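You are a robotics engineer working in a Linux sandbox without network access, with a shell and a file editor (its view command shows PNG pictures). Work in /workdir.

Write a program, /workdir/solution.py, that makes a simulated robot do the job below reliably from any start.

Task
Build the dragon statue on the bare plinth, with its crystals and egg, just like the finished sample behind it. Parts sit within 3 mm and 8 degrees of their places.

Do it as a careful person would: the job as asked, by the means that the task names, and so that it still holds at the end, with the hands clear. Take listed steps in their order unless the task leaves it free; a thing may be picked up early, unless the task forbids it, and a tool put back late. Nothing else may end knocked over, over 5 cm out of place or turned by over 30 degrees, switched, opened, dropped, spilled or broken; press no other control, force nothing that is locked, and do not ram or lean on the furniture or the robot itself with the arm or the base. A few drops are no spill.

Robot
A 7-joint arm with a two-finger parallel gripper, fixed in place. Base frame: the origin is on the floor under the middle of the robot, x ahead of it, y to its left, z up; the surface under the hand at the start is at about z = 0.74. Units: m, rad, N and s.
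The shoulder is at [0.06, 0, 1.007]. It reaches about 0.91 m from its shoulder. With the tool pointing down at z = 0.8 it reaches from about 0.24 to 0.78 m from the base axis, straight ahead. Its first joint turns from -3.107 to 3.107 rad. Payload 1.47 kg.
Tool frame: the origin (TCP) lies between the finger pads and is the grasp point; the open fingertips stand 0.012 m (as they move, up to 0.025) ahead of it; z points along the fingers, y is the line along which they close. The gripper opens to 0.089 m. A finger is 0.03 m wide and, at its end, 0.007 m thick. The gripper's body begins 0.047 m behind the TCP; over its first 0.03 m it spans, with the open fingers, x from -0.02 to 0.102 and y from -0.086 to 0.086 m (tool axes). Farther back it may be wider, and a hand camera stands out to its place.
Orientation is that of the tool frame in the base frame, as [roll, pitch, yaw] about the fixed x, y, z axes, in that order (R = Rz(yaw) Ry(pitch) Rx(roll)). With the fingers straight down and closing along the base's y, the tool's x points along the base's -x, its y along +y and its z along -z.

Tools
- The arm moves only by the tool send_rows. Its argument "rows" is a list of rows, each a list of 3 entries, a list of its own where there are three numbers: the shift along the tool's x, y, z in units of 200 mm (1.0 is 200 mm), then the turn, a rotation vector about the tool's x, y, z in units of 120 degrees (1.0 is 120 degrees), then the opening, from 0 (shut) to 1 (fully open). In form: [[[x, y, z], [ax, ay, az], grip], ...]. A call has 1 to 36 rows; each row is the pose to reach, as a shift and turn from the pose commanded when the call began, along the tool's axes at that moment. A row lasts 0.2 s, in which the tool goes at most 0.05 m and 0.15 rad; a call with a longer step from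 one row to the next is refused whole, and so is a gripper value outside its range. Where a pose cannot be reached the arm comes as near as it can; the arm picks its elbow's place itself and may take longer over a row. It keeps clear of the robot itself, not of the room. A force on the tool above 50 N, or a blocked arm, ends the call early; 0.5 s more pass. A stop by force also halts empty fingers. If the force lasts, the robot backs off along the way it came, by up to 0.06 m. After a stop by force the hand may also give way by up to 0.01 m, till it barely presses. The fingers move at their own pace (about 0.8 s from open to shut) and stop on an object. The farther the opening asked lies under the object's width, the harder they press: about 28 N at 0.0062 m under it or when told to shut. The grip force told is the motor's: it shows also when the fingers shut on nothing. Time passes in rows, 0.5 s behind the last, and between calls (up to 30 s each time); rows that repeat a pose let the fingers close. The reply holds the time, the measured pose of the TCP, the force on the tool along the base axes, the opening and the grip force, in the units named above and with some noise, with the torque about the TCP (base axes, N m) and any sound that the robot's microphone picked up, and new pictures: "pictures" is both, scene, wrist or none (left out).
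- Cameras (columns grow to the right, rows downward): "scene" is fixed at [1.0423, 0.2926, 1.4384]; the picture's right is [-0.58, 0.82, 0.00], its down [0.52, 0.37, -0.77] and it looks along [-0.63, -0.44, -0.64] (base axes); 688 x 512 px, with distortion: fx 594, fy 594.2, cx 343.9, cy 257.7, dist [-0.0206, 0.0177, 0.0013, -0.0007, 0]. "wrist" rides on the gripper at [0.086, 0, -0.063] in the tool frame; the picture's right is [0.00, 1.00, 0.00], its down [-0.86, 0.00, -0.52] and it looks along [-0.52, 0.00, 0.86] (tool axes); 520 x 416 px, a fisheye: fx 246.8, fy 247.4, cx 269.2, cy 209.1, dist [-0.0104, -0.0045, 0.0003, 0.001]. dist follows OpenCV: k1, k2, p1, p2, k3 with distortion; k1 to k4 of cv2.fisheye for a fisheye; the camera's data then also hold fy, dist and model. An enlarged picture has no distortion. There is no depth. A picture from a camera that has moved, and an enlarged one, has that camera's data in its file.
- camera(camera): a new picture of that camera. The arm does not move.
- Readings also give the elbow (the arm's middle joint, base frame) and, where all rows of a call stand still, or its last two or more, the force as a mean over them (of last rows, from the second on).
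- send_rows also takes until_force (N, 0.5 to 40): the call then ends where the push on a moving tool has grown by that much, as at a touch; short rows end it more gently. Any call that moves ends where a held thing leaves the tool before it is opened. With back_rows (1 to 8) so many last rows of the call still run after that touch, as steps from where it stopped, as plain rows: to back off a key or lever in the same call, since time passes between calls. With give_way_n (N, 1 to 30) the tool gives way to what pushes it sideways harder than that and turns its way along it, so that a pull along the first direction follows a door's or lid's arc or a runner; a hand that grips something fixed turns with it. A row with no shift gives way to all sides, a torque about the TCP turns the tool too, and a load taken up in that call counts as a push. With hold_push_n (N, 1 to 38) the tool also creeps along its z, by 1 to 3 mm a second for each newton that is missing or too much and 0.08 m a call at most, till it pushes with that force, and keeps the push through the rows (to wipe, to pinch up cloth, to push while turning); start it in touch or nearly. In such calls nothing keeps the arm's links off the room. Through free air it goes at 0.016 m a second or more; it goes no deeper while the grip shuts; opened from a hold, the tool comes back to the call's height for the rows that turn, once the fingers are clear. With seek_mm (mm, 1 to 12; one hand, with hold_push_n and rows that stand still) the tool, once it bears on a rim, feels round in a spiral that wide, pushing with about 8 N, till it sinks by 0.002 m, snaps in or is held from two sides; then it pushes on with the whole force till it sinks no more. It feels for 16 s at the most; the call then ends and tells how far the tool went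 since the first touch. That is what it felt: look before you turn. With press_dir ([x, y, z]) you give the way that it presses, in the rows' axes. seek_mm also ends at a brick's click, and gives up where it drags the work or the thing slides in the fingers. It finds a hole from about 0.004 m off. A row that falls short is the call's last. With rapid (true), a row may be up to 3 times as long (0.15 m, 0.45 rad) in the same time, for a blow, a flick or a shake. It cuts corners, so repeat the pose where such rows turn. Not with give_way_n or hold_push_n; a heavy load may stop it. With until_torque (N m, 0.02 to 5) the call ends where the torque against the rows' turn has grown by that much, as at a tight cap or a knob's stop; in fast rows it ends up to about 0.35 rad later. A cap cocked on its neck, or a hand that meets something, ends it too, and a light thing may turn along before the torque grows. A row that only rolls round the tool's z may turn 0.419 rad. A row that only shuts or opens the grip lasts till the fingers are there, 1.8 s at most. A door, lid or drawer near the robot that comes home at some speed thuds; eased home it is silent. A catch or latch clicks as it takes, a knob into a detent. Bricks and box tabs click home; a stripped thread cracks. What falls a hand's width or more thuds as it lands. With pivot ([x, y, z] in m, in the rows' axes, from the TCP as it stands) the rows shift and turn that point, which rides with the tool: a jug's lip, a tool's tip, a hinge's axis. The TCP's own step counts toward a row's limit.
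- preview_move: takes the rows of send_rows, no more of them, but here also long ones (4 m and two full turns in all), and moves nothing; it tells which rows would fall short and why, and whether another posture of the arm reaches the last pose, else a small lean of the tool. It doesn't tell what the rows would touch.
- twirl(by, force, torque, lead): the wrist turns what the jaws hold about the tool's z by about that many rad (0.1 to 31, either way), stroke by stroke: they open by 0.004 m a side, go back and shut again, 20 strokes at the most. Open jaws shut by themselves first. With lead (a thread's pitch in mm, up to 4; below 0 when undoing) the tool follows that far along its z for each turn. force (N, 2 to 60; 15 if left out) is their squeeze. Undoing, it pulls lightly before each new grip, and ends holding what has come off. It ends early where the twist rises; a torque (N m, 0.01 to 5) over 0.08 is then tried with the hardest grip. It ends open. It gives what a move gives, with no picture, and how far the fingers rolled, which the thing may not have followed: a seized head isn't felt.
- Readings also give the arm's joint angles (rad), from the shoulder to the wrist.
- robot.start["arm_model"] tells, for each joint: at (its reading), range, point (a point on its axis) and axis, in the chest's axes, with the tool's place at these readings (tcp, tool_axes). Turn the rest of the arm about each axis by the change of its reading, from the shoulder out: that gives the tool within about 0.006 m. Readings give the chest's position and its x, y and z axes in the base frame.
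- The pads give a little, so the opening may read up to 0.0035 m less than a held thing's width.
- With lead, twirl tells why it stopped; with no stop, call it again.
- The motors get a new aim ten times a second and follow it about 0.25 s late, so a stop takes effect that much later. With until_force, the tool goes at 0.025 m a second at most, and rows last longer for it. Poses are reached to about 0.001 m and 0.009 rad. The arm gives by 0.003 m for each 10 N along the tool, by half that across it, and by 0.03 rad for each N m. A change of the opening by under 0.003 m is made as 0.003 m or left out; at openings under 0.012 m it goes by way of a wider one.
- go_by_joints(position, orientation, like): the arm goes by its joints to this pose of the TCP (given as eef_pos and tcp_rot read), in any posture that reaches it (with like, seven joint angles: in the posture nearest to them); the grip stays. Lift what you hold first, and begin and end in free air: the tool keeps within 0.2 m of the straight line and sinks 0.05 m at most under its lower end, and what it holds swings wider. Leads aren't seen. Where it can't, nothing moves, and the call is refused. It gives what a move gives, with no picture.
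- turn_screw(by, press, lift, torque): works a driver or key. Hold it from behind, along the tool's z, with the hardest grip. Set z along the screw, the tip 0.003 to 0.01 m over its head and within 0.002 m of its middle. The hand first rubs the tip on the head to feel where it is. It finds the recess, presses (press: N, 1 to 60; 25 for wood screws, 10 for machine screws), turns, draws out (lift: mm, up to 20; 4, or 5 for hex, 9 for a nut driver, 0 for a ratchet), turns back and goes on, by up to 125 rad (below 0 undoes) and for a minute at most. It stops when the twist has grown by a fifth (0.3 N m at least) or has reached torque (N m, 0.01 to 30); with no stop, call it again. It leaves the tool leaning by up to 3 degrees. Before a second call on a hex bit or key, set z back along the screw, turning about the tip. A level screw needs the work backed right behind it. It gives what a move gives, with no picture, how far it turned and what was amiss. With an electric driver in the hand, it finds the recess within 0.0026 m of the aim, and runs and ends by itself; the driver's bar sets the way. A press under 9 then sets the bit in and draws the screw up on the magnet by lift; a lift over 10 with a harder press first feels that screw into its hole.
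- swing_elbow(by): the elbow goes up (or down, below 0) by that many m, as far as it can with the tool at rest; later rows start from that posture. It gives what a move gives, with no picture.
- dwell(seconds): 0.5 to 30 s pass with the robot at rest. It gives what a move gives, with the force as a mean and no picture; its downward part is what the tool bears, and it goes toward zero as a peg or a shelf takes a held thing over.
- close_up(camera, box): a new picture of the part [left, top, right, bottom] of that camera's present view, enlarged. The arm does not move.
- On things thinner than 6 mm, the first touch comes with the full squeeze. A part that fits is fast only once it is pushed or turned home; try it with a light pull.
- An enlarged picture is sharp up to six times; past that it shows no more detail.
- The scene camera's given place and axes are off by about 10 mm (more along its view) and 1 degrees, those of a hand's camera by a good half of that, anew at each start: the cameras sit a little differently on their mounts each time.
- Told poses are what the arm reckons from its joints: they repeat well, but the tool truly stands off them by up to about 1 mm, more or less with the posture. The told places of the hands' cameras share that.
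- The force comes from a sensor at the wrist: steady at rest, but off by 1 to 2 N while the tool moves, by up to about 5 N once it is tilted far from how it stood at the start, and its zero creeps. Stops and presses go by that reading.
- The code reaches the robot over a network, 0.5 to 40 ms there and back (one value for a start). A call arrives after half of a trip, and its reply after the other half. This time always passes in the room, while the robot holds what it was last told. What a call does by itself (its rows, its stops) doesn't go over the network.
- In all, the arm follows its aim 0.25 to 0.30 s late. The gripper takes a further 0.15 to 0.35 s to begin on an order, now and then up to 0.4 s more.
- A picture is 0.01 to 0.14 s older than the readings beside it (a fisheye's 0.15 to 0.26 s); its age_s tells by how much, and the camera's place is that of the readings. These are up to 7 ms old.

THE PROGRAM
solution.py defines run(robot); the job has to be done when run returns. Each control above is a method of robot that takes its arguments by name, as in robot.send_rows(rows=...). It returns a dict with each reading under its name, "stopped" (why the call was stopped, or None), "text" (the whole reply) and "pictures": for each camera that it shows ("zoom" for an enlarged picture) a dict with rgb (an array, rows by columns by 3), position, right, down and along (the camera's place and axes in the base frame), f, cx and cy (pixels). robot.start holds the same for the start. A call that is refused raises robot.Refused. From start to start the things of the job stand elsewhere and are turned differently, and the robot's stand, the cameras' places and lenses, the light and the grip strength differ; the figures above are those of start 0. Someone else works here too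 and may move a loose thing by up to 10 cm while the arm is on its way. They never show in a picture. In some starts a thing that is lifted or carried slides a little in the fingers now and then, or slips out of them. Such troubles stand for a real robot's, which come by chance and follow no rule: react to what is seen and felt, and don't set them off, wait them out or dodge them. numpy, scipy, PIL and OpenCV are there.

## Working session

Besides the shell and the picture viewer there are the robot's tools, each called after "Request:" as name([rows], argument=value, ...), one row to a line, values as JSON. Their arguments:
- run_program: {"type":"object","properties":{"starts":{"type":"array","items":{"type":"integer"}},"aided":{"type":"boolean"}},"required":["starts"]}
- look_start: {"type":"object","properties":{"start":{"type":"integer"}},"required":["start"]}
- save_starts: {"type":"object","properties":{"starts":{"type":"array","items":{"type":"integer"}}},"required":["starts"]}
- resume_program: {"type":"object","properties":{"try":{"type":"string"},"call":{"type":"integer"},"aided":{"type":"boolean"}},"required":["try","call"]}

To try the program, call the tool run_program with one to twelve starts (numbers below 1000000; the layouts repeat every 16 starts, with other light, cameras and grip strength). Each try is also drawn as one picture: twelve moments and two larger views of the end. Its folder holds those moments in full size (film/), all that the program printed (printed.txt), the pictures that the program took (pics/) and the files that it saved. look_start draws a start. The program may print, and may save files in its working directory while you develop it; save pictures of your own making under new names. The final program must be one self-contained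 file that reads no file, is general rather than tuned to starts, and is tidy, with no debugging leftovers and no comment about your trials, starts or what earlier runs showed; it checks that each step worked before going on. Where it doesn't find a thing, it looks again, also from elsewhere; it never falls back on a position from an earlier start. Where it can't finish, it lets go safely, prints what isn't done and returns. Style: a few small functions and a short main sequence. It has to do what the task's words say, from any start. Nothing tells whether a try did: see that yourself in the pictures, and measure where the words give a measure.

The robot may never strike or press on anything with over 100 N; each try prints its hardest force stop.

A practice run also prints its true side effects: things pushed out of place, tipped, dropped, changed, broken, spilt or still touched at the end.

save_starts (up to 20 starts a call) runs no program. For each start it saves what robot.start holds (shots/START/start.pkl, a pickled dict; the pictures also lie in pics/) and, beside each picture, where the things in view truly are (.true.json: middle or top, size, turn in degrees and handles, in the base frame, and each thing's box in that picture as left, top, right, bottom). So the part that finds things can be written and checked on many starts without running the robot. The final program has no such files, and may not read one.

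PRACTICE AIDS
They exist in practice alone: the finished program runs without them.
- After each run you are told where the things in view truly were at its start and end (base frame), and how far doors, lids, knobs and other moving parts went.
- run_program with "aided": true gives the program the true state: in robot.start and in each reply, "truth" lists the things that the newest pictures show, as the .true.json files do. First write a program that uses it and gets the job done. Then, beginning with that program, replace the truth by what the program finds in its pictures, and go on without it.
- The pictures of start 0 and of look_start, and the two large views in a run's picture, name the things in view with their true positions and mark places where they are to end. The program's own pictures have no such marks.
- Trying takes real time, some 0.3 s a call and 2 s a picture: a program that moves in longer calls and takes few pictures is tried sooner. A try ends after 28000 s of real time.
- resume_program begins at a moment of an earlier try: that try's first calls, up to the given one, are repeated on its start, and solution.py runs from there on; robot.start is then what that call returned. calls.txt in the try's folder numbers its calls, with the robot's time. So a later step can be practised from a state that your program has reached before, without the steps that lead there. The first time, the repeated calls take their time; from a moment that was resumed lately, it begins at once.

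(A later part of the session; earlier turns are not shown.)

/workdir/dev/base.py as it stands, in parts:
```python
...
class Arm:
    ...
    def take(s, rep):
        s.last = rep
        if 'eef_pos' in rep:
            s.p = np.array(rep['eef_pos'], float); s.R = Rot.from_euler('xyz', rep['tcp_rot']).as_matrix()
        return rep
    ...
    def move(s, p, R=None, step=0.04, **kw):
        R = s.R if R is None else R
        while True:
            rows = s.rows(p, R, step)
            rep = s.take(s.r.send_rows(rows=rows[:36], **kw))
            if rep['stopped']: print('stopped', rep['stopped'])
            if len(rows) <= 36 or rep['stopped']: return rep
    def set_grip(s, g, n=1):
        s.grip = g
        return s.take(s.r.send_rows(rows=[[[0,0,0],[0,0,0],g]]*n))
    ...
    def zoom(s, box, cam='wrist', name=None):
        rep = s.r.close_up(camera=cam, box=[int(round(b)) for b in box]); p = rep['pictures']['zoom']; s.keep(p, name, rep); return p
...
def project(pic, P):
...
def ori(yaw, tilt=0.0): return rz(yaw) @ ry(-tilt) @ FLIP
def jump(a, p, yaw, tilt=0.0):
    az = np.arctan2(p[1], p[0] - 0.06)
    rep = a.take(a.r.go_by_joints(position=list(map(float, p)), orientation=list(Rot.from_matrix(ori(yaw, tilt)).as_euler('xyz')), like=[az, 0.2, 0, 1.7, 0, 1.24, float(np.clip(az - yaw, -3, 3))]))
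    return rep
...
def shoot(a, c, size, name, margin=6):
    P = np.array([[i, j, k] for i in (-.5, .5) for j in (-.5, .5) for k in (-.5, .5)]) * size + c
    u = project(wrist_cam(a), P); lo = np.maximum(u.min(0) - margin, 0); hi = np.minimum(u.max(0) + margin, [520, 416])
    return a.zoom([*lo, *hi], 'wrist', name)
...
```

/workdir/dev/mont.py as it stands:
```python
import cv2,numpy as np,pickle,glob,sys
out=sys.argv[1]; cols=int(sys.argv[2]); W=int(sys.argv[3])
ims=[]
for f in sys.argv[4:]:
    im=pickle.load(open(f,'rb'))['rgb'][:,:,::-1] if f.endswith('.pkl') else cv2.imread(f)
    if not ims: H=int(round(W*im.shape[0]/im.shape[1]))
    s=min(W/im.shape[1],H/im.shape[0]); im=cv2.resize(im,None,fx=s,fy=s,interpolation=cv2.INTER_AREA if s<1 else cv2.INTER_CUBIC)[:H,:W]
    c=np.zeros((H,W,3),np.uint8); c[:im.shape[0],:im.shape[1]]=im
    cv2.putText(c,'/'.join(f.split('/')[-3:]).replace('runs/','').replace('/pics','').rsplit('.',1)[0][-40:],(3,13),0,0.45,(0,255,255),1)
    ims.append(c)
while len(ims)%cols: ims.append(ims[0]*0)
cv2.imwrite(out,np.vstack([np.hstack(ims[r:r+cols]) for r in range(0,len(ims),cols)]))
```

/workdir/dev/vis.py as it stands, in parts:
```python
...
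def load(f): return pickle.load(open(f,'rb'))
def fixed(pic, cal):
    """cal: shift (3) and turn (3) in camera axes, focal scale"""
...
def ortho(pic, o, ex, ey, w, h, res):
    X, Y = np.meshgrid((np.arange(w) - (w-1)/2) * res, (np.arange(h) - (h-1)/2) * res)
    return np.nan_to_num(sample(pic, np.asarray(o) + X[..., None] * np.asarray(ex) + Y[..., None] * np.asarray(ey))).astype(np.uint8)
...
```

View /workdir/v/a.png

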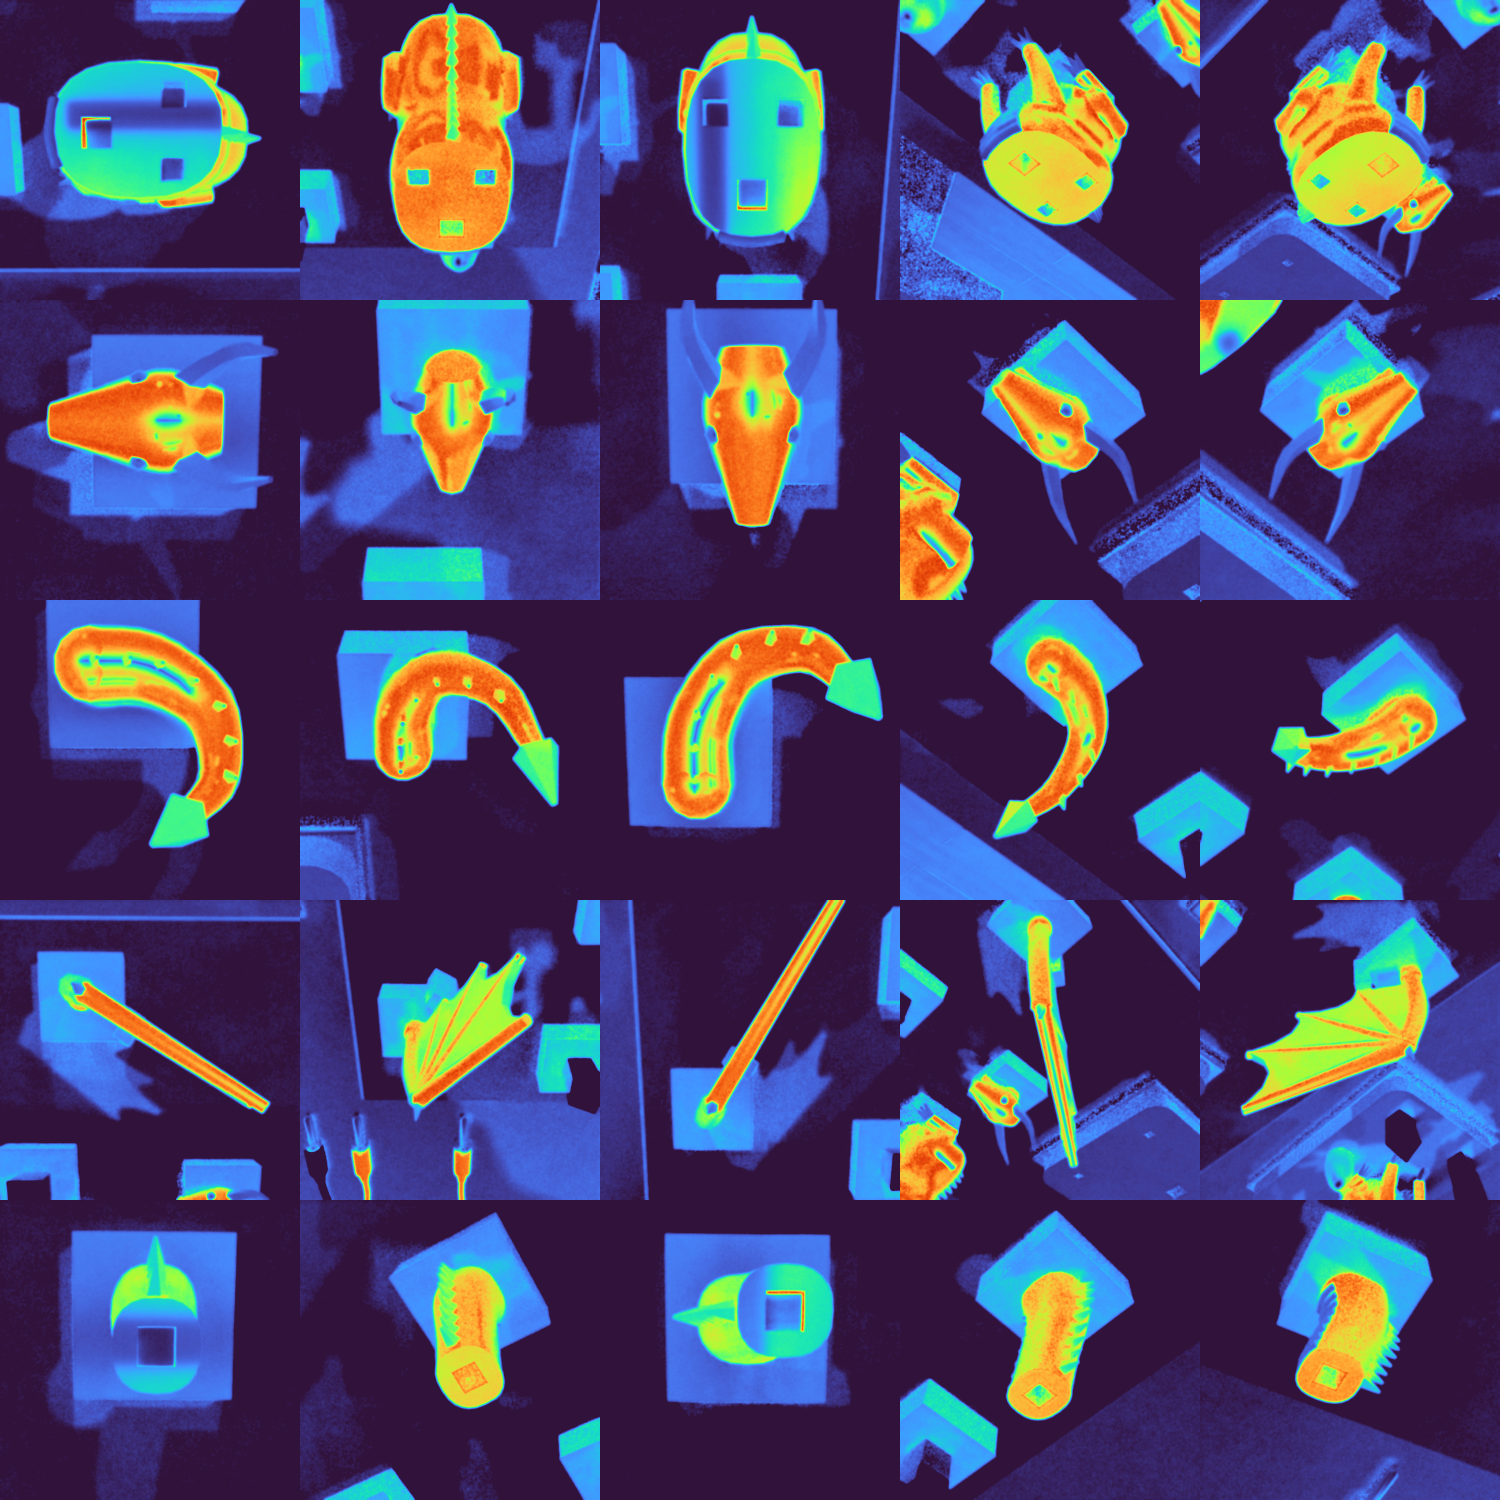

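```bash
cd /workdir; cat > dev/t6.py <<'EOF'
from vis import *
cal=np.load('dev/cal4.npy'); O=np.array([.53885,-.1405,.7828])
def pic(n,k): return fixed(load(f'runs/005_start4/{n}_{k}.pkl'),cal)
def grid(im,x0,y0,ppm):
    im=np.clip(im.astype(float)*1.6,0,255).astype(np.uint8).copy(); h,w=im.shape[:2]
    for t in range(-200,201,10):
        c=(255,255,0) if t==0 else (90,200,200)
        ov=im.copy(); cv2.line(ov,(int(x0+t*ppm),0),(int(x0+t*ppm),h),c,1); cv2.line(ov,(0,int(y0-t*ppm)),(w,int(y0-t*ppm)),c,1); im=cv2.addWeighted(ov,.5,im,.5,0)
    return im[:,:,::-1]
a=np.radians(32); d=np.array([-np.sin(a),-np.cos(a),0]); o=O+[.09517,.25978,-.0096]
ims=[grid(ortho(pic('leftwing',k),o+d*.04+[0,0,.05],d,[0,0,-1],700,600,.0002),150,550,5) for k in (1,8,5)]
o=O+[-.0107,-.2707,-.0094]
r=[grid(ortho(pic('neck',7),o+[0,0,.03],[-1,0,0],[0,0,-1],700,600,.0002),350,450,5)]
o=O+[-.02,.18,-.01]
r.append(grid(ortho(pic('head',0),o+[0,0,.015],[0,1,0],[1,0,0],700,600,.0001),350,300,10))
o=O+[-.0907,-.1704,-.01]
r.append(grid(ortho(pic('tail',0),o+[-.01,0,.014],[0,1,0],[1,0,0],700,600,.000125),350,380,8))
cv2.imwrite('v/a.png',np.vstack([np.hstack(ims),np.hstack(r)]))
EOF
python3 dev/t6.py
cat > dev/ex4.py <<'EOF'
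O = np.array([.53885, -.1405, .7828])
def fine(a, p, R, n=3):
    for k in range(n):
        a.move(p, R); a.take(a.r.dwell(seconds=0.5))
        print('   err', np.round((a.p - p) * 1000, 2), np.round(Rot.from_matrix(a.R @ R.T).as_rotvec() * 1000, 1))
        if np.linalg.norm(a.p - p) < 0.00025: break
def scene_shot(a, c, h, name):
    u = project(a.r.start['pictures']['scene'], c)[0]
    u = np.clip(u, h, np.array([688, 512]) - h)
    return a.zoom([u[0]-h, u[1]-h*.75, u[0]+h, u[1]+h*.75], 'scene', name)
def truth(a, name):
    rep = a.r.camera(camera='scene')
    for t in rep['truth']:
        if t['name'] == name: print('   truth', t['centre'], t['yaw'], t['tilt'], t['foot_top_z'], 'tcp', a.p)
def run(robot):
    a = Arm(robot)
    sc = robot.start['pictures']['scene']
    jump(a, [0.5, -0.14, 1.0], 0.0)
    al = sc['along']; yaw = np.arctan2(al[1], al[0])
    p = np.array([0.45, -0.05, 1.0]); d = p - sc['position']; d /= np.linalg.norm(d)
    jump(a, p, yaw, -0.6)
    for g in (1.0, 0.3, 0.1):
        a.set_grip(g); scene_shot(a, a.p + a.R @ [0, 0, -.04], 80, 'grip_%d' % (g * 10))
    jump(a, p, yaw + 1.57, 0)
    scene_shot(a, a.p + a.R @ [0.02, 0, -.06], 100, 'grip_side')
    A = np.radians(32)
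    for name, blk, off, gyaw, op in [
        ('tall crystal', (-.1108, -.2905), (0, 0, .04), 0, .04),
        ('dragon tail', (-.0907, -.1704), (0, .010, .028), -np.pi/2, .036),
        ('dragon egg', (-.1097, .2951), (0, 0, .028), 0, .042),
        ('dragon neck', (-.0107, -.2707), (-.003, 0, .045), 0, .042),
        ('dragon head', (-.02, .18), (0, .011, .029), -np.pi/2, .042),
        ('right dragon wing', (.0496, -.1707), (.01*np.sin(A), -.01*np.cos(A), .06), np.pi/2 + A, .025),
        ('dragon body', (-.105, .195), (0, .005, .066), -np.pi/2, .07)]:
        print(name); n = name.replace('dragon', '').replace(' ', '')
        b = O + [*blk, -.0097]; g = b + off; R = ori(gyaw)
        a.set_grip(op / .089)
        jump(a, [g[0], g[1], 0.95], gyaw)
        fine(a, g + [0, 0, .05], R)
        rep = a.move(g, R, step=.01, until_force=6); print('   down', rep['eef_pos'], rep['ft_force'])
        fine(a, g, R)
        rep = a.set_grip(0); print('   shut', rep['eef_pos'], rep['ft_force'], rep['ft_torque'], rep['opening'], rep['gripper_force'])
        a.take(a.r.dwell(seconds=0.5)); truth(a, name)
        a.pic('wrist', n + '_w0')
        g1 = a.p.copy()
        rep = a.move(a.p + [0, 0, .02], step=.004); print('   up', rep['text'].replace('\n', ' ')[:200])
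        rep = a.move(a.p + [0, 0, .07], step=.02); a.take(a.r.dwell(seconds=0.5)); truth(a, name)
        a.pic('wrist', n + '_w1')
        shoot(a, a.p + (b - g1) + [0, 0, .015], np.array([.04, .04, .06]), n + '_z1')
        scene_shot(a, a.p + [0, 0, -.02], 58, n + '_s1')
        fine(a, g1 + [0, 0, .02], R)
        rep = a.move(g1 - [0, 0, .001], R, step=.002, until_force=6); print('   back', rep['text'].replace('\n', ' ')[:260], (a.p - g1) * 1000)
        if a.p[2] - g1[2] > 0.003:
            rep = a.take(robot.send_rows(rows=[[[0,0,0],[0,0,0],0]] * 3, hold_push_n=10, seek_mm=3)); print('   seek', rep['text'], (a.p - g1) * 1000)
        truth(a, name)
        a.set_grip(op / .089); a.move([a.p[0], a.p[1], .95])
EOF
cat dev/base.py dev/ex4.py > solution.py
```

```text
(no output)
```

View /workdir/v/a.png

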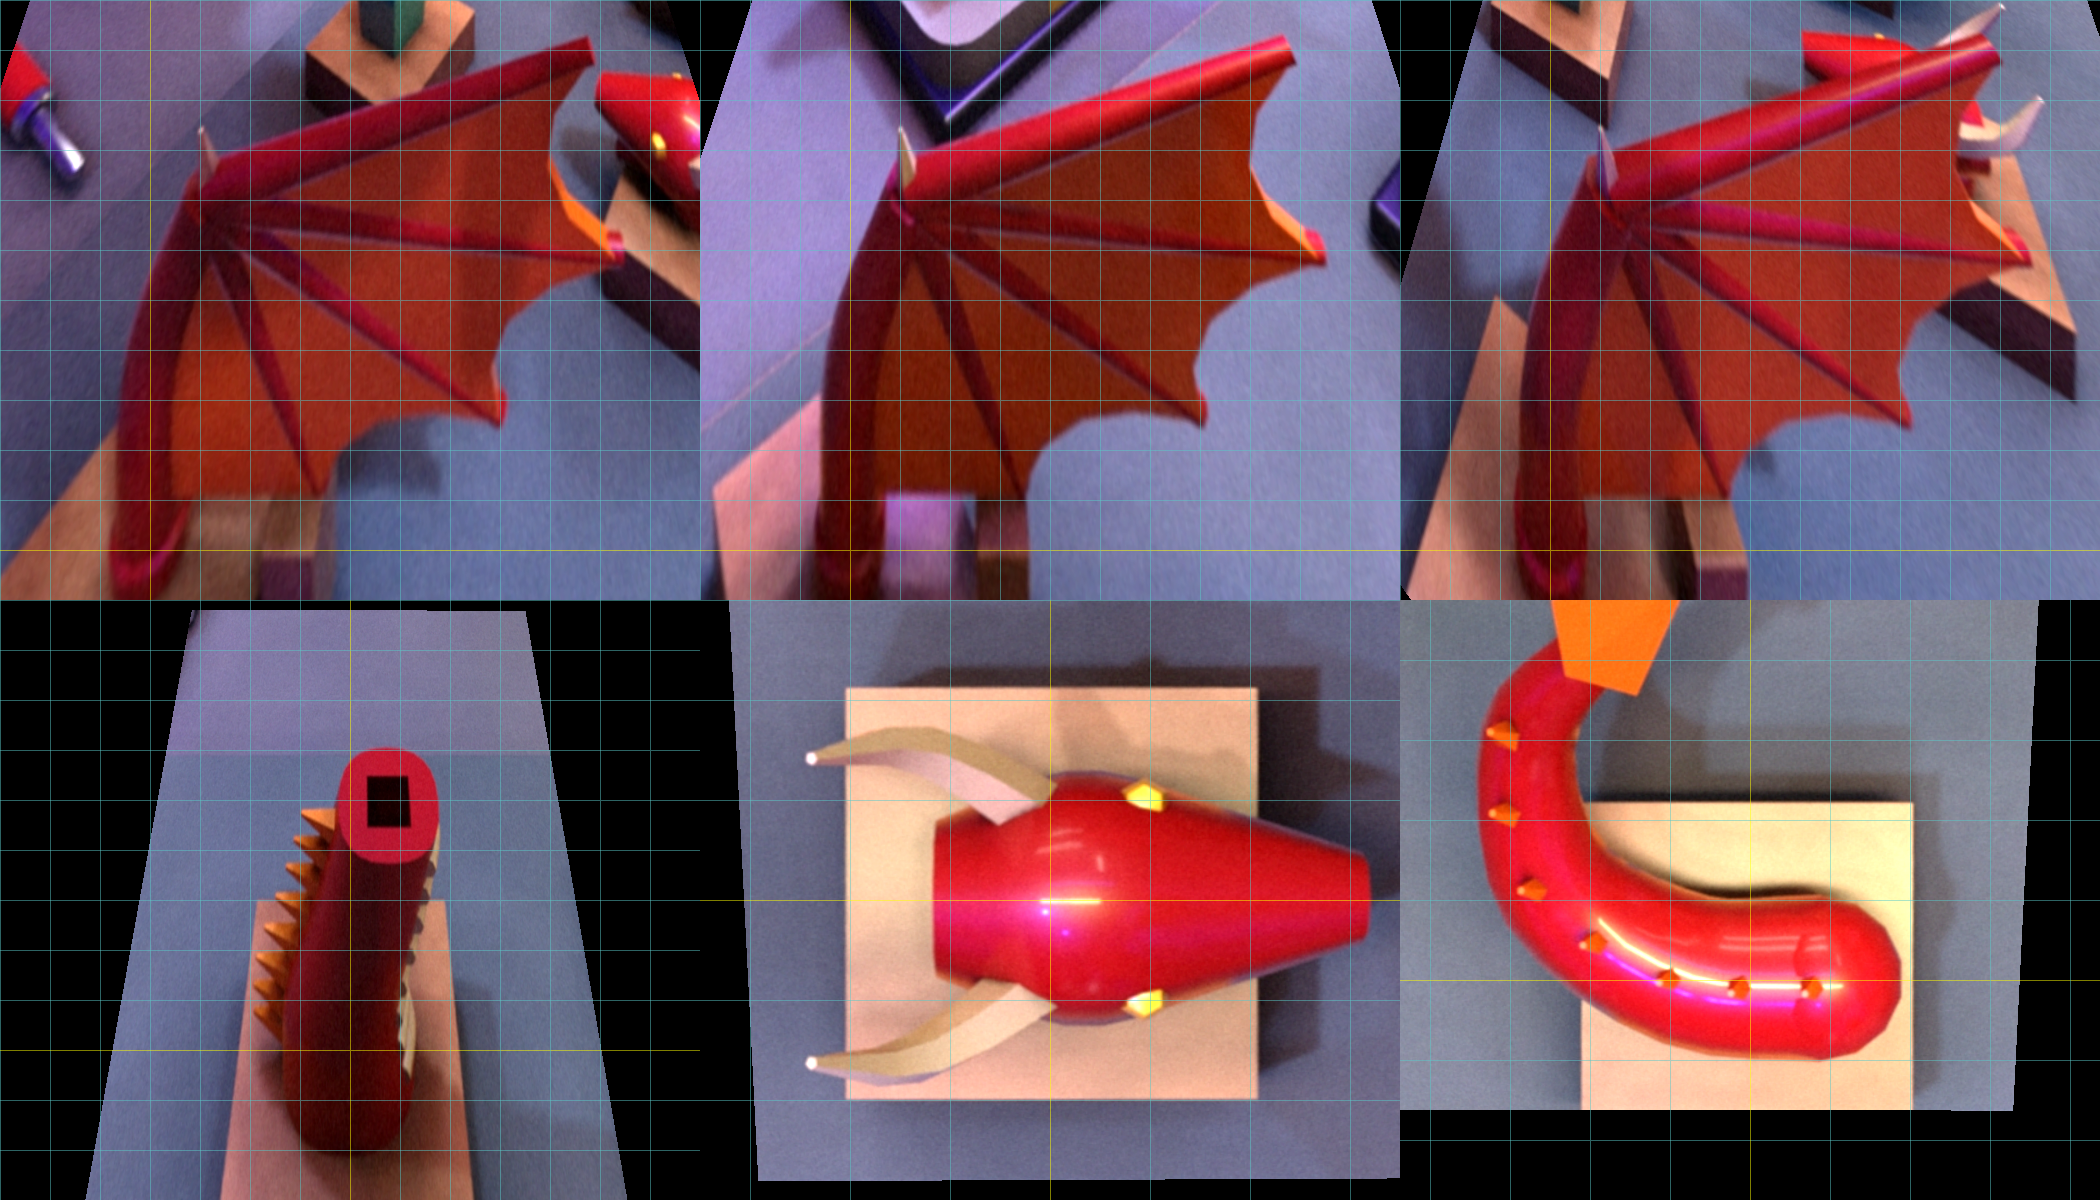

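Request:
run_program(starts=[4], aided=true)

```text
start 4: the program ran to its end; ended at 280 s after 250 calls; force stops 0; side effects: none; picture: runs/006_start4/film.png
truly, at the start (base frame, m): dragon body middle [0.435, 0.062, 0.803], turned -90.0 degrees; dragon tail middle [0.433, -0.319, 0.793], turned -90.0 degrees; tall crystal middle [0.43, -0.43, 0.799], turned -90.0 degrees; short crystal middle [0.53, 0.15, 0.788], turned -90.0 degrees; dragon egg middle [0.43, 0.155, 0.785], turned -90.0 degrees; right dragon wing middle [0.611, -0.346, 0.817], turned -90.0 degrees; left dragon wing middle [0.614, 0.084, 0.817], turned -90.0 degrees; dragon neck middle [0.528, -0.41, 0.792], turned 0.0 degrees; dragon head middle [0.52, 0.046, 0.79], turned -90.0 degrees; bare dragon plinth middle [0.54, -0.14, 0.77], turned -90.0 degrees; figurine board middle [0.52, -0.14, 0.764], turned -90.0 degrees
truly, at the end (base frame, m): dragon body middle [0.435, 0.062, 0.803], turned -91.0 degrees; dragon tail middle [0.433, -0.32, 0.793], turned -89.0 degrees; tall crystal middle [0.429, -0.431, 0.799], turned -90.0 degrees; short crystal middle [0.53, 0.15, 0.788], turned -90.0 degrees; dragon egg middle [0.43, 0.155, 0.785], turned -90.0 degrees; right dragon wing middle [0.613, -0.382, 0.771], turned -7.0 degrees; left dragon wing middle [0.618, 0.08, 0.817], turned -90.0 degrees; dragon neck middle [0.527, -0.411, 0.792], turned 0.0 degrees; dragon head middle [0.52, 0.046, 0.79], turned -89.0 degrees; bare dragon plinth middle [0.54, -0.14, 0.77], turned -90.0 degrees; figurine board middle [0.52, -0.14, 0.764], turned -90.0 degrees; red patch plug middle [0.602, 0.264, 0.747], turned 180.0 degrees; red patch plug middle [0.688, 0.264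, 0.747], turned 180.0 degrees; sample dragon statue middle [0.786, -0.042, 0.841], turned -84.0 degrees; green patch plug middle [0.727, 0.264, 0.747], turned -180.0 degrees; red patch lead middle [0.645, 0.37, 0.743]
cp [ 0.5933 -0.3195  0.9234]
   err [ 0.1 -0.2 -0.7] [-0.8  1.3  3.7]
   err [ 0.1 -0.2  0.2] [-0.8  1.4 -5.3]
   err [ 0.  -0.2  0. ] [-1.4  2.2  3.7]
stopped stopped in row 8: the force on the tool changed by as much as was asked; the commanded pose now lies on the row's line, as far along as the tool got
   back t: 221.9 eef_pos: [0.5945, -0.3192, 0.8454] tcp_rot: [-3.139, 0.0, 2.133] ft_force: [0.1, -0.8, 0.5] ft_torque: [0.06, 0.01, 0.01] opening: 0.012 gripper_force: 27.6 joint angles: [-0.663, 0.644, 0.164, 1.501, -0.119, 1.007, -2.601] elbow: [0.2359, -0.127, 1.2 [ 0.9  0.1 12.4]
   seek t: 239.1
eef_pos: [0.5943, -0.3184, 0.8432]
tcp_rot: [3.138, 0.003, 2.134]
ft_force: [-0.3, -1.4, 8.6]
mean force: [0.78, -0.94, 7.63]
ft_torque: [0.11, -0.01, 0.0]
opening: 0.0124
gripper_force: 27.5
joint angles: [-0.672, 0.642, 0.173, 1.513, -0.122, 0.993, -2.599]
elbow: [0.2349, -0.1281, 1.2112]
joints allow a turn about the tool's z of: [6.283, -0.698]
the tool went since the first touch: [-0.0002, 0.0004, -0.0017]
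chest position: [-0.0001, 0.0003, 1.0069]
chest axes: [[1.0, 0.0, 0.0002], [0.0, 1.0, -0.0001], [-0.0002, 0.0001, 1.0]] [ 0.7  0.9 10.2]
   truth [0.614, -0.346, 0.826] -86.0 7 [0.764, 0.887] tcp [ 0.5943 -0.3184  0.8432]
dragon body
   err [0.35 0.1  0.1 ] [ 0.   1.6 -0.2]
   err [0.35 0.1  0.1 ] [ 0.   1.6 -0.2]
   err [-0.55 -0.4  -1.  ] [ 0.   1.6 -0.2]
   down [0.434, 0.0595, 0.8396] [-0.1, -0.4, 0.0]
   err [ 0.25  0.3  -0.2 ] [ 2.   3.6 -2.2]
   err [-0.45 -0.4  -0.2 ] [2.  3.6 8.8]
   err [0.35 0.   0.7 ] [ 5.  -5.6 -0.2]
   shut [0.4345, 0.0593, 0.84] [-0.4, -0.4, 2.6] [0.05, 0.1, 0.0] 0.0484 27.7
   truth [0.435, 0.062, 0.803] -91.0 0 [0.759, 0.848] tcp [0.4345 0.0593 0.84  ]
   up t: 266.7 eef_pos: [0.4345, 0.0601, 0.8594] tcp_rot: [-3.135, 0.0, -1.571] ft_force: [-0.1, -0.5, -2.0] ft_torque: [0.1, -0.02, 0.0] opening: 0.0484 gripper_force: 26.9 joint angles: [-0.059, -0.141, 0
   truth [0.434, 0.062, 0.893] -91.0 0 [0.848, 0.938] tcp [0.4341 0.0598 0.9295]
   err [-0.2  0.4  0. ] [-0.  -0.6 -0.2]
   err [ 0.5 -0.6 -0.2] [ 0.   1.6 -0.2]
   err [-0.1  0.6  0.2] [ 0.   1.6 -0.2]
   back t: 277.3 eef_pos: [0.4347, 0.0592, 0.8399] tcp_rot: [-3.141, 0.0, -1.571] ft_force: [-0.5, -0.2, 1.6] ft_torque: [0.1, -0.17, 0.04] opening: 0.0484 gripper_force: 27.8 joint angles: [-0.065, -0.089, 0.223, 2.545, 0.031, 0.682, 1.703] elbow: [0.086, 0.01, 1.303 [ 0.2 -0.1 -0.1]
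   truth [0.435, 0.062, 0.803] -90.0 0 [0.759, 0.848] tcp [0.4347 0.0592 0.8399]
```

```bash
cd /workdir; R=runs/006_start4; grep -v -e '^chest' -e '^elbow' -e '^joint' $R/printed.txt | cut -c1-230 | sed 's/joint angles.*//' | head -150; python3 dev/mont.py v/a.png 4 500 $R/grip_*.pkl $R/*_s1.pkl;  python3 dev/mont.py v/b.png 7 290 $R/*_w0.pkl $R/*_w1.pkl
```

```text
tall crystal
   err [-0.35 -1.2  -0.3 ] [ 3.6 -2.   0. ]
   err [ 0.05  0.1  -0.1 ] [-1.6  5.   0. ]
   down [0.4281, -0.4309, 0.8132] [-0.2, -0.2, 0.2]
   err [-0.15  0.2  -0.1 ] [-2.6 -4.  -0. ]
   err [ 0.25 -0.3  -0.3 ] [ 1.6  9.  -0. ]
   err [ 0.15 -0.3  -0.2 ] [-1.6 -3.  -0. ]
   shut [0.4283, -0.4309, 0.8128] [0.1, 0.8, 0.4] [0.1, 0.01, -0.01] 0.0184 27.5
   truth [0.43, -0.431, 0.799] -90.0 0 [0.762, 0.836] tcp [ 0.4282 -0.4309  0.8128]
   up t: 32.4 eef_pos: [0.4279, -0.4315, 0.8336] tcp_rot: [3.14, -0.003, 0.0] ft_force: [-0.2, -0.4, -0.1] ft_torque: [0.06, -0.02, 0.0] opening: 0.0184 gripper_force: 28.1 
   truth [0.43, -0.431, 0.889] -90.0 0 [0.852, 0.926] tcp [ 0.4278 -0.4311  0.9025]
   err [-0.2  0.   0. ] [1.6 0.  0. ]
   back t: 40.3 eef_pos: [0.428, -0.4308, 0.8126] tcp_rot: [3.141, -0.002, 0.0] ft_force: [-0.4, 0.0, 0.7] ft_torque: [0.06, -0.04, 0.01] opening: 0.0184 gripper_force: 28.2 
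   truth [0.43, -0.431, 0.799] -90.0 0 [0.762, 0.836] tcp [ 0.428  -0.4308  0.8126]
dragon tail
   err [-0.45  0.5  -0.4 ] [ 4.  -1.6  3.8]
   err [-0.15 -0.4  -0.5 ] [ 3.  -1.6 -5.2]
   err [0.25 0.3  0.7 ] [-7.   1.6  3.8]
   down [0.4491, -0.3015, 0.8017] [0.1, -0.1, 0.0]
   err [-1.05  0.2   0.2 ] [ 0.   1.6 -0.2]
   err [0.45 0.   0.1 ] [ 0.   1.6 -0.2]
   err [ 0.35 -0.1   0.2 ] [ 3.  -7.6 -1.2]
   shut [0.4487, -0.301, 0.8012] [0.8, -0.4, 0.0] [0.04, -0.02, 0.01] 0.02 28.1
   truth [0.433, -0.32, 0.793] -86.0 2 [0.758, 0.829] tcp [ 0.4487 -0.301   0.8012]
   up t: 66.1 eef_pos: [0.4481, -0.3008, 0.8206] tcp_rot: [-3.134, 0.003, -1.571] ft_force: [0.1, -0.5, -0.2] ft_torque: [0.08, 0.01, -0.01] opening: 0.0196 gripper_force: 27.7 
   truth [0.433, -0.32, 0.883] -87.0 2 [0.848, 0.918] tcp [ 0.4485 -0.3008  0.8907]
   err [-0.6 -0.1  0.3] [ 5.   3.6 -1.2]
   err [0.4 0.5 0.2] [-2.  -0.4 -2.2]
   err [-0.1 -0.8  0.1] [-2.  -0.4 -2.2]
   back t: 76.9 eef_pos: [0.4489, -0.3006, 0.8006] tcp_rot: [3.142, -0.002, -1.562] ft_force: [-0.3, 0.1, 1.5] ft_torque: [0.04, -0.03, 0.0] opening: 0.0196 gripper_force: 28.0 
   truth [0.433, -0.32, 0.793] -86.0 1 [0.758, 0.828] tcp [ 0.4489 -0.3006  0.8006]
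dragon egg
   err [-0.15 -1.6   0.1 ] [ 1.6  2.  -0. ]
   err [0.25 0.   0.1 ] [ 1.6  2.  -0. ]
   err [0.25 0.   0.1 ] [ 1.6  2.  -0. ]
stopped stopped in row 6: the force on the tool changed by as much as was asked; the commanded pose now lies on the row's line, as far along as the tool got
   down [0.4296, 0.1559, 0.8057] [-0.1, 0.8, 1.9]
   err [0.45 0.8  4.3 ] [-12.6  -9.   -0.1]
   err [0.85 1.2  3.3 ] [-15.6  -7.   -5.1]
   err [1.35 1.7  4.2 ] [-15.6 -11.   -5.1]
   shut [0.4319, 0.1539, 0.8072] [-5.4, 4.4, 27.5] [-2.21, -0.04, -0.37] 0.0256 27.9
   truth [0.43, 0.154, 0.785] -90.0 4 [0.762, 0.809] tcp [0.432  0.154  0.8072]
   up t: 100.9 eef_pos: [0.4287, 0.1515, 0.8121] tcp_rot: [-3.105, 0.007, 0.0] ft_force: [3.5, 2.7, -2.9] ft_torque: [0.12, -0.15, -0.01] opening: 0.0256 gripper_force: 27.3 
   truth [0.426, 0.151, 0.862] -89.0 17 [0.835, 0.889] tcp [0.4285 0.1503 0.883 ]
   err [-0.4  0.3  0.4] [4.6 0.  0. ]
   err [0.3 0.9 0.2] [-1.6 -4.  -0. ]
   err [ 0.1 -0.4  0.3] [-5.6  4.   0. ]
stopped stopped in row 8: the force on the tool changed by as much as was asked; the commanded pose now lies on the row's line, as far along as the tool got
   back t: 110.9 eef_pos: [0.4323, 0.1531, 0.8164] tcp_rot: [-3.14, 0.009, 0.0] ft_force: [-0.2, -0.1, 0.2] ft_torque: [0.02, -0.04, 0.0] opening: 0.0256 gripper_force: 28.0 
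   seek t: 120.9
eef_pos: [0.4304, 0.1538, 0.8055]
tcp_rot: [3.112, 0.027, -0.002]
ft_force: [0.9, 0.0, 0.5]
mean force: [-2.2, -0.18, 7.5]
ft_torque: [0.05, 0.05, 0.05]
opening: 0.0256
gripper_force: 27.8
the tool went since the first touch: [-0.0022, 0.0002, -0.0092]
stopped in row 3: it sank and bears again, or is held from two sides; the commanded pose is now the measured one [-1.6 -0.2 -1.7]
   truth [0.427, 0.153, 0.788] -90.0 11 [0.763, 0.814] tcp [0.4304 0.1538 0.8055]
dragon neck
   err [ 0.05 -0.1  -0.2 ] [ 3.6 -3.   2. ]
   down [0.5249, -0.4119, 0.8172] [-0.2, -0.2, 0.2]
   err [-0.75  0.    0.3 ] [ 3.6 -2.   2. ]
   err [0.35 0.7  0.  ] [-3.6 -7.   2. ]
   err [ 0.05 -0.5   0.4 ] [-0.4  5.   2. ]
   shut [0.5252, -0.4117, 0.8186] [0.1, 0.0, 0.0] [0.03, -0.01, 0.0] 0.0212 28.0
   truth [0.527, -0.412, 0.793] 0.0 3 [0.761, 0.825] tcp [ 0.5252 -0.4117  0.8186]
   up t: 142.7 eef_pos: [0.5252, -0.4116, 0.8383] tcp_rot: [-3.142, 0.005, 0.002] ft_force: [0.1, -0.3, -0.4] ft_torque: [0.05, 0.0, 0.0] opening: 0.0212 gripper_force: 27.9 
   truth [0.527, -0.411, 0.883] 0.0 3 [0.85, 0.915] tcp [ 0.5249 -0.4113  0.9078]
   err [ 0.3 -0.3  0.2] [ 0.6 -2.   2. ]
   err [ 0.3 -0.3  0.1] [-0.6 -2.  -7. ]
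   err [-0.2  0.6  0. ] [-3.6  7.   2. ]
   back t: 153.5 eef_pos: [0.525, -0.4115, 0.8182] tcp_rot: [3.142, -0.002, 0.002] ft_force: [-0.1, 0.3, 1.1] ft_torque: [0.03, 0.0, 0.0] opening: 0.0212 gripper_force: 27.9 
   truth [0.527, -0.412, 0.793] 0.0 3 [0.761, 0.825] tcp [ 0.525  -0.4115  0.8182]
dragon head
   err [-0.25  0.3   0.1 ] [-0.  -1.6 -0.2]
   err [-0.25  0.3   0.1 ] [-0.  -1.6 -0.2]
   err [ 0.35 -0.7   0.2 ] [-0.  -1.6 -0.2]
stopped stopped in row 4: the force on the tool changed by as much as was asked; the commanded pose now lies on the row's line, as far along as the tool got
   down [0.519, 0.0498, 0.8294] [-0.2, -1.0, 1.5]
   err [1.75 1.5  3.2 ] [ 7.  -5.6 -3.2]
   err [0.55 0.7  0.8 ] [-7.1 27.6  6.7]
   err [1.45 0.4  2.3 ] [ 2.   3.6 -0.2]
   shut [0.5189, 0.0499, 0.8032] [0.2, 0.4, 10.5] [-0.05, 0.12, -0.01] 0.024 28.0
   truth [0.519, 0.045, 0.79] -89.0 1 [0.761, 0.819] tcp [0.5189 0.0499 0.8032]
   up t: 177.6 eef_pos: [0.5162, 0.0491, 0.8174] tcp_rot: [-3.133, -0.003, -1.571] ft_force: [0.1, -0.3, -0.3] ft_torque: [0.06, 0.01, 0.0] opening: 0.024 gripper_force: 27.3 
   truth [0.516, 0.045, 0.874] -89.0 1 [0.845, 0.903] tcp [0.5162 0.049  0.8877]
   err [-0.1 -0.4  0. ] [ 2.  -3.6 -0.2]
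   err [ 0.1 -0.1  0.2] [-4.   5.6 -0.2]
stopped stopped in row 11: the force on the tool changed by as much as was asked; the commanded pose now lies on the row's line, as far along as the tool got
   back t: 187.0 eef_pos: [0.5193, 0.0504, 0.8037] tcp_rot: [-3.138, 0.0, -1.571] ft_force: [0.5, -0.6, 1.1] ft_torque: [0.04, -0.03, 0.0] opening: 0.024 gripper_force: 27.7 
   truth [0.519, 0.046, 0.79] -89.0 0 [0.762, 0.819] tcp [0.5193 0.0504 0.8037]
right dragon wing
   err [ 0.15 -0.12 -0.3 ] [-2.5  0.3 -5.3]
   err [ 0.05 -0.12 -0.2 ] [ 1.8 -6.6  3.7]
   down [0.5933, -0.3196, 0.8329] [-0.1, -0.3, -0.1]
   err [-0.45  0.08 -0.2 ] [-0.8  1.4 -5.3]
   err [ 1.05 -0.22  0.7 ] [-0.8  1.4 -5.3]
   err [-0.15  0.38 -0.2 ] [-0.8  1.3  3.7]
   shut [0.5936, -0.3193, 0.833] [0.1, -0.2, 0.0] [0.06, -0.07, -0.01] 0.012 28.1
   truth [0.61, -0.347, 0.817] -89.0 2 [0.759, 0.876] tcp [ 0.5936 -0.3193  0.833 ]
   up t: 211.9 eef_pos: [0.593, -0.3198, 0.853] tcp_rot: [3.135, 0.002, 2.133] ft_force: [0.1, 0.0, -0.3] ft_torque: [0.03, 0.02, 0.0] opening: 0.012 gripper_force: 28.2 
   truth [0.61, -0.347, 0.906] -89.0 3 [0.848, 0.965] tcp [ 0.5933 -0.3195  0.9234]
   err [ 0.1 -0.2 -0.7] [-0.8  1.3  3.7]
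   err [ 0.1 -0.2  0.2] [-0.8  1.4 -5.3]
   err [ 0.  -0.2  0. ] [-1.4  2.2  3.7]
stopped stopped in row 8: the force on the tool changed by as much as was asked; the commanded pose now lies on the row's line, as far along as the tool got
   back t: 221.9 eef_pos: [0.5945, -0.3192, 0.8454] tcp_rot: [-3.139, 0.0, 2.133] ft_force: [0.1, -0.8, 0.5] ft_torque: [0.06, 0.01, 0.01] opening: 0.012 gripper_force: 27.6 
   seek t: 239.1
eef_pos: [0.5943, -0.3184, 0.8432]
tcp_rot: [3.138, 0.003, 2.134]
ft_force: [-0.3, -1.4, 8.6]
mean force: [0.78, -0.94, 7.63]
ft_torque: [0.11, -0.01, 0.0]
opening: 0.0124
gripper_force: 27.5
the tool went since the first touch: [-0.0002, 0.0004, -0.0017]
   truth [0.614, -0.346, 0.826] -86.0 7 [0.764, 0.887] tcp [ 0.5943 -0.3184  0.8432]
dragon body
   err [0.35 0.1  0.1 ] [ 0.   1.6 -0.2]
   err [0.35 0.1  0.1 ] [ 0.   1.6 -0.2]
   err [-0.55 -0.4  -1.  ] [ 0.   1.6 -0.2]
   down [0.434, 0.0595, 0.8396] [-0.1, -0.4, 0.0]
   err [ 0.25  0.3  -0.2 ] [ 2.   3.6 -2.2]
   err [-0.45 -0.4  -0.2 ] [2.  3.6 8.8]
   err [0.35 0.   0.7 ] [ 5.  -5.6 -0.2]
   shut [0.4345, 0.0593, 0.84] [-0.4, -0.4, 2.6] [0.05, 0.1, 0.0] 0.0484 27.7
   truth [0.435, 0.062, 0.803] -91.0 0 [0.759, 0.848] tcp [0.4345 0.0593 0.84  ]
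   up t: 266.7 eef_pos: [0.4345, 0.0601, 0.8594] tcp_rot: [-3.135, 0.0, -1.571] ft_force: [-0.1, -0.5, -2.0] ft_torque: [0.1, -0.02, 0.0] opening: 0.0484 gripper_force: 26.9 
   truth [0.434, 0.062, 0.893] -91.0 0 [0.848, 0.938] tcp [0.4341 0.0598 0.9295]
   err [-0.2  0.4  0. ] [-0.  -0.6 -0.2]
   err [ 0.5 -0.6 -0.2] [ 0.   1.6 -0.2]
   err [-0.1  0.6  0.2] [ 0.   1.6 -0.2]
   back t: 277.3 eef_pos: [0.4347, 0.0592, 0.8399] tcp_rot: [-3.141, 0.0, -1.571] ft_force: [-0.5, -0.2, 1.6] ft_torque: [0.1, -0.17, 0.04] opening: 0.0484 gripper_force: 27.8 
   truth [0.435, 0.062, 0.803] -90.0 0 [0.759, 0.848] tcp [0.4347 0.0592 0.8399]
```

View /workdir/v/a.png

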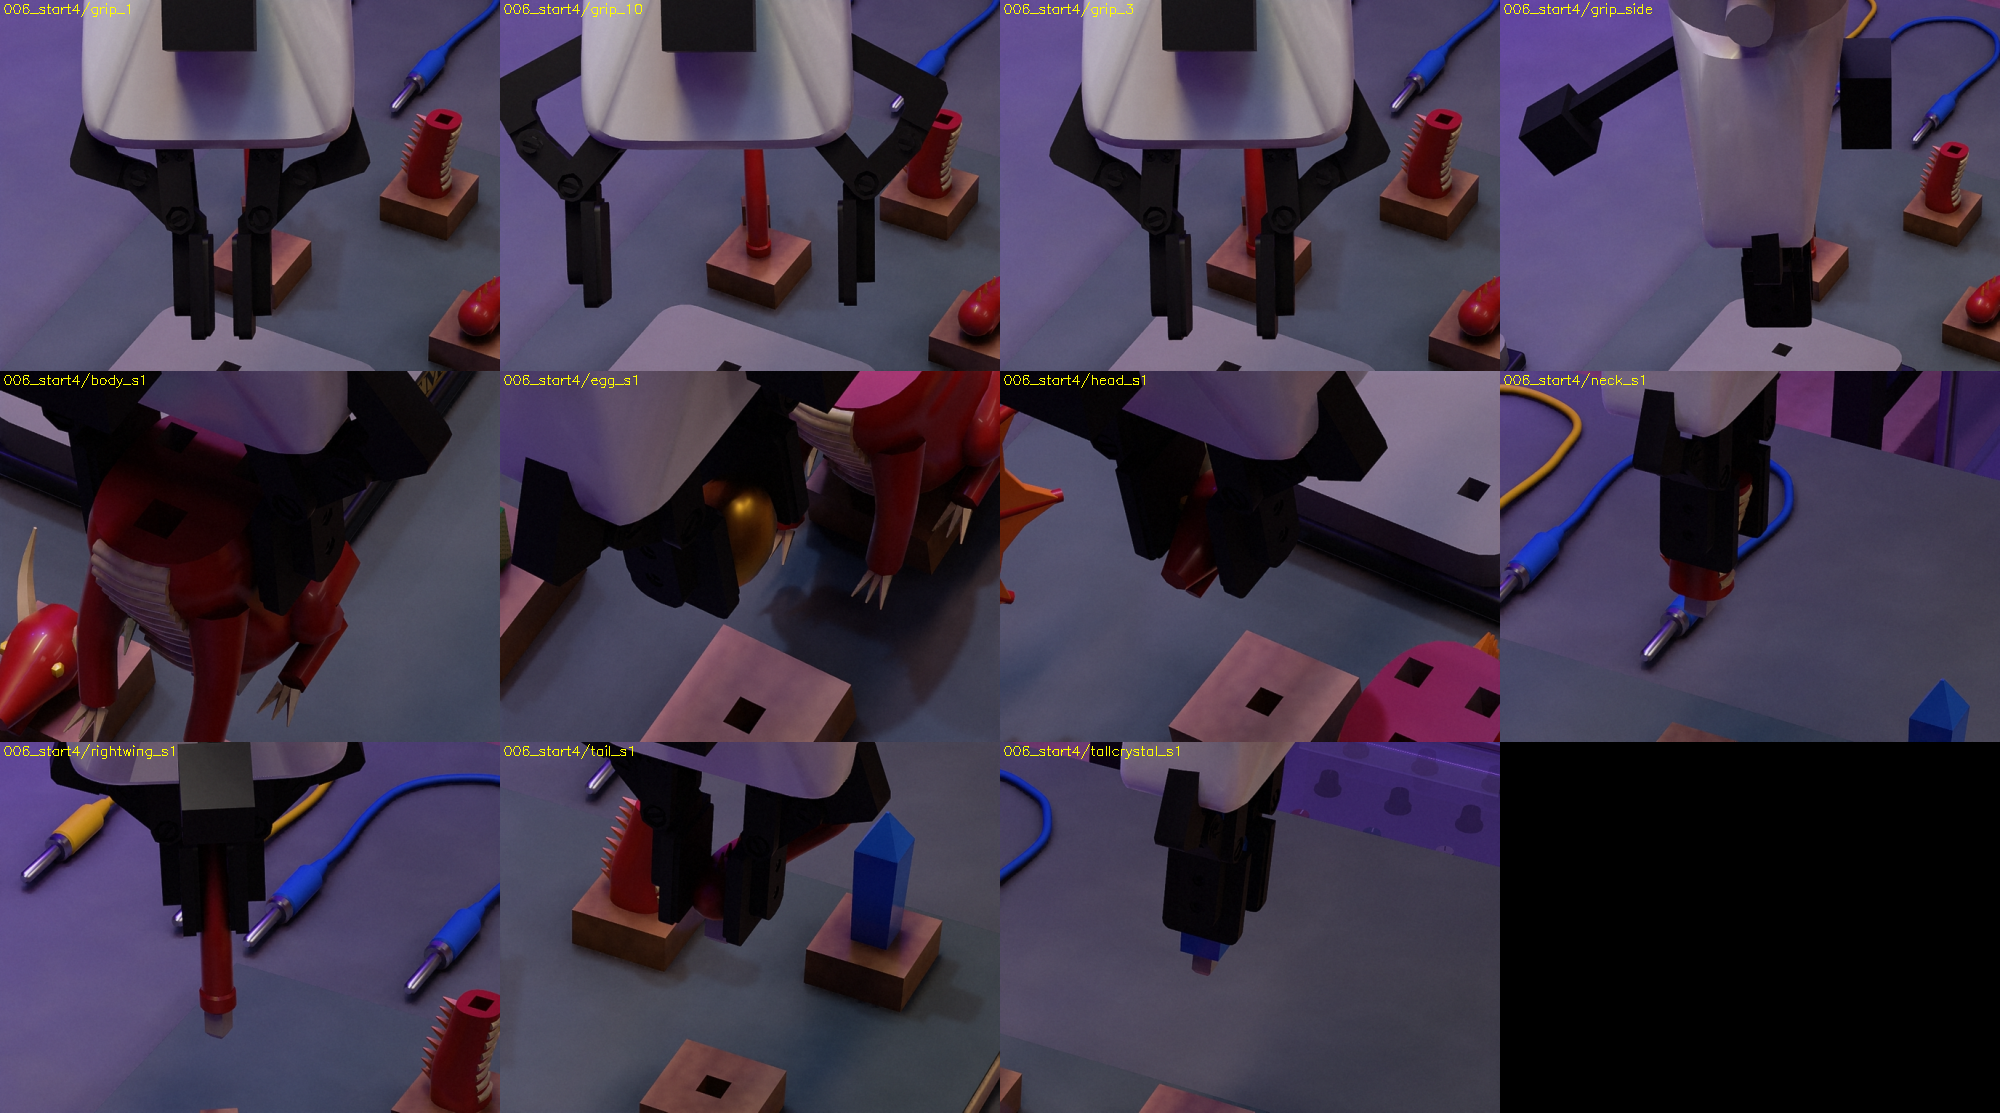

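```bash
cd /workdir; R=runs/006_start4; python3 dev/mont.py v/b.png 4 500 $R/*_z1.pkl $R/rightwing_w1.pkl; python3 dev/mont.py v/a.png 4 500 $R/{body,head,neck,tail,egg,tallcrystal}_w1.pkl $R/head_w0.pkl $R/rightwing_w0.pkl
```

```text
(no output)
```

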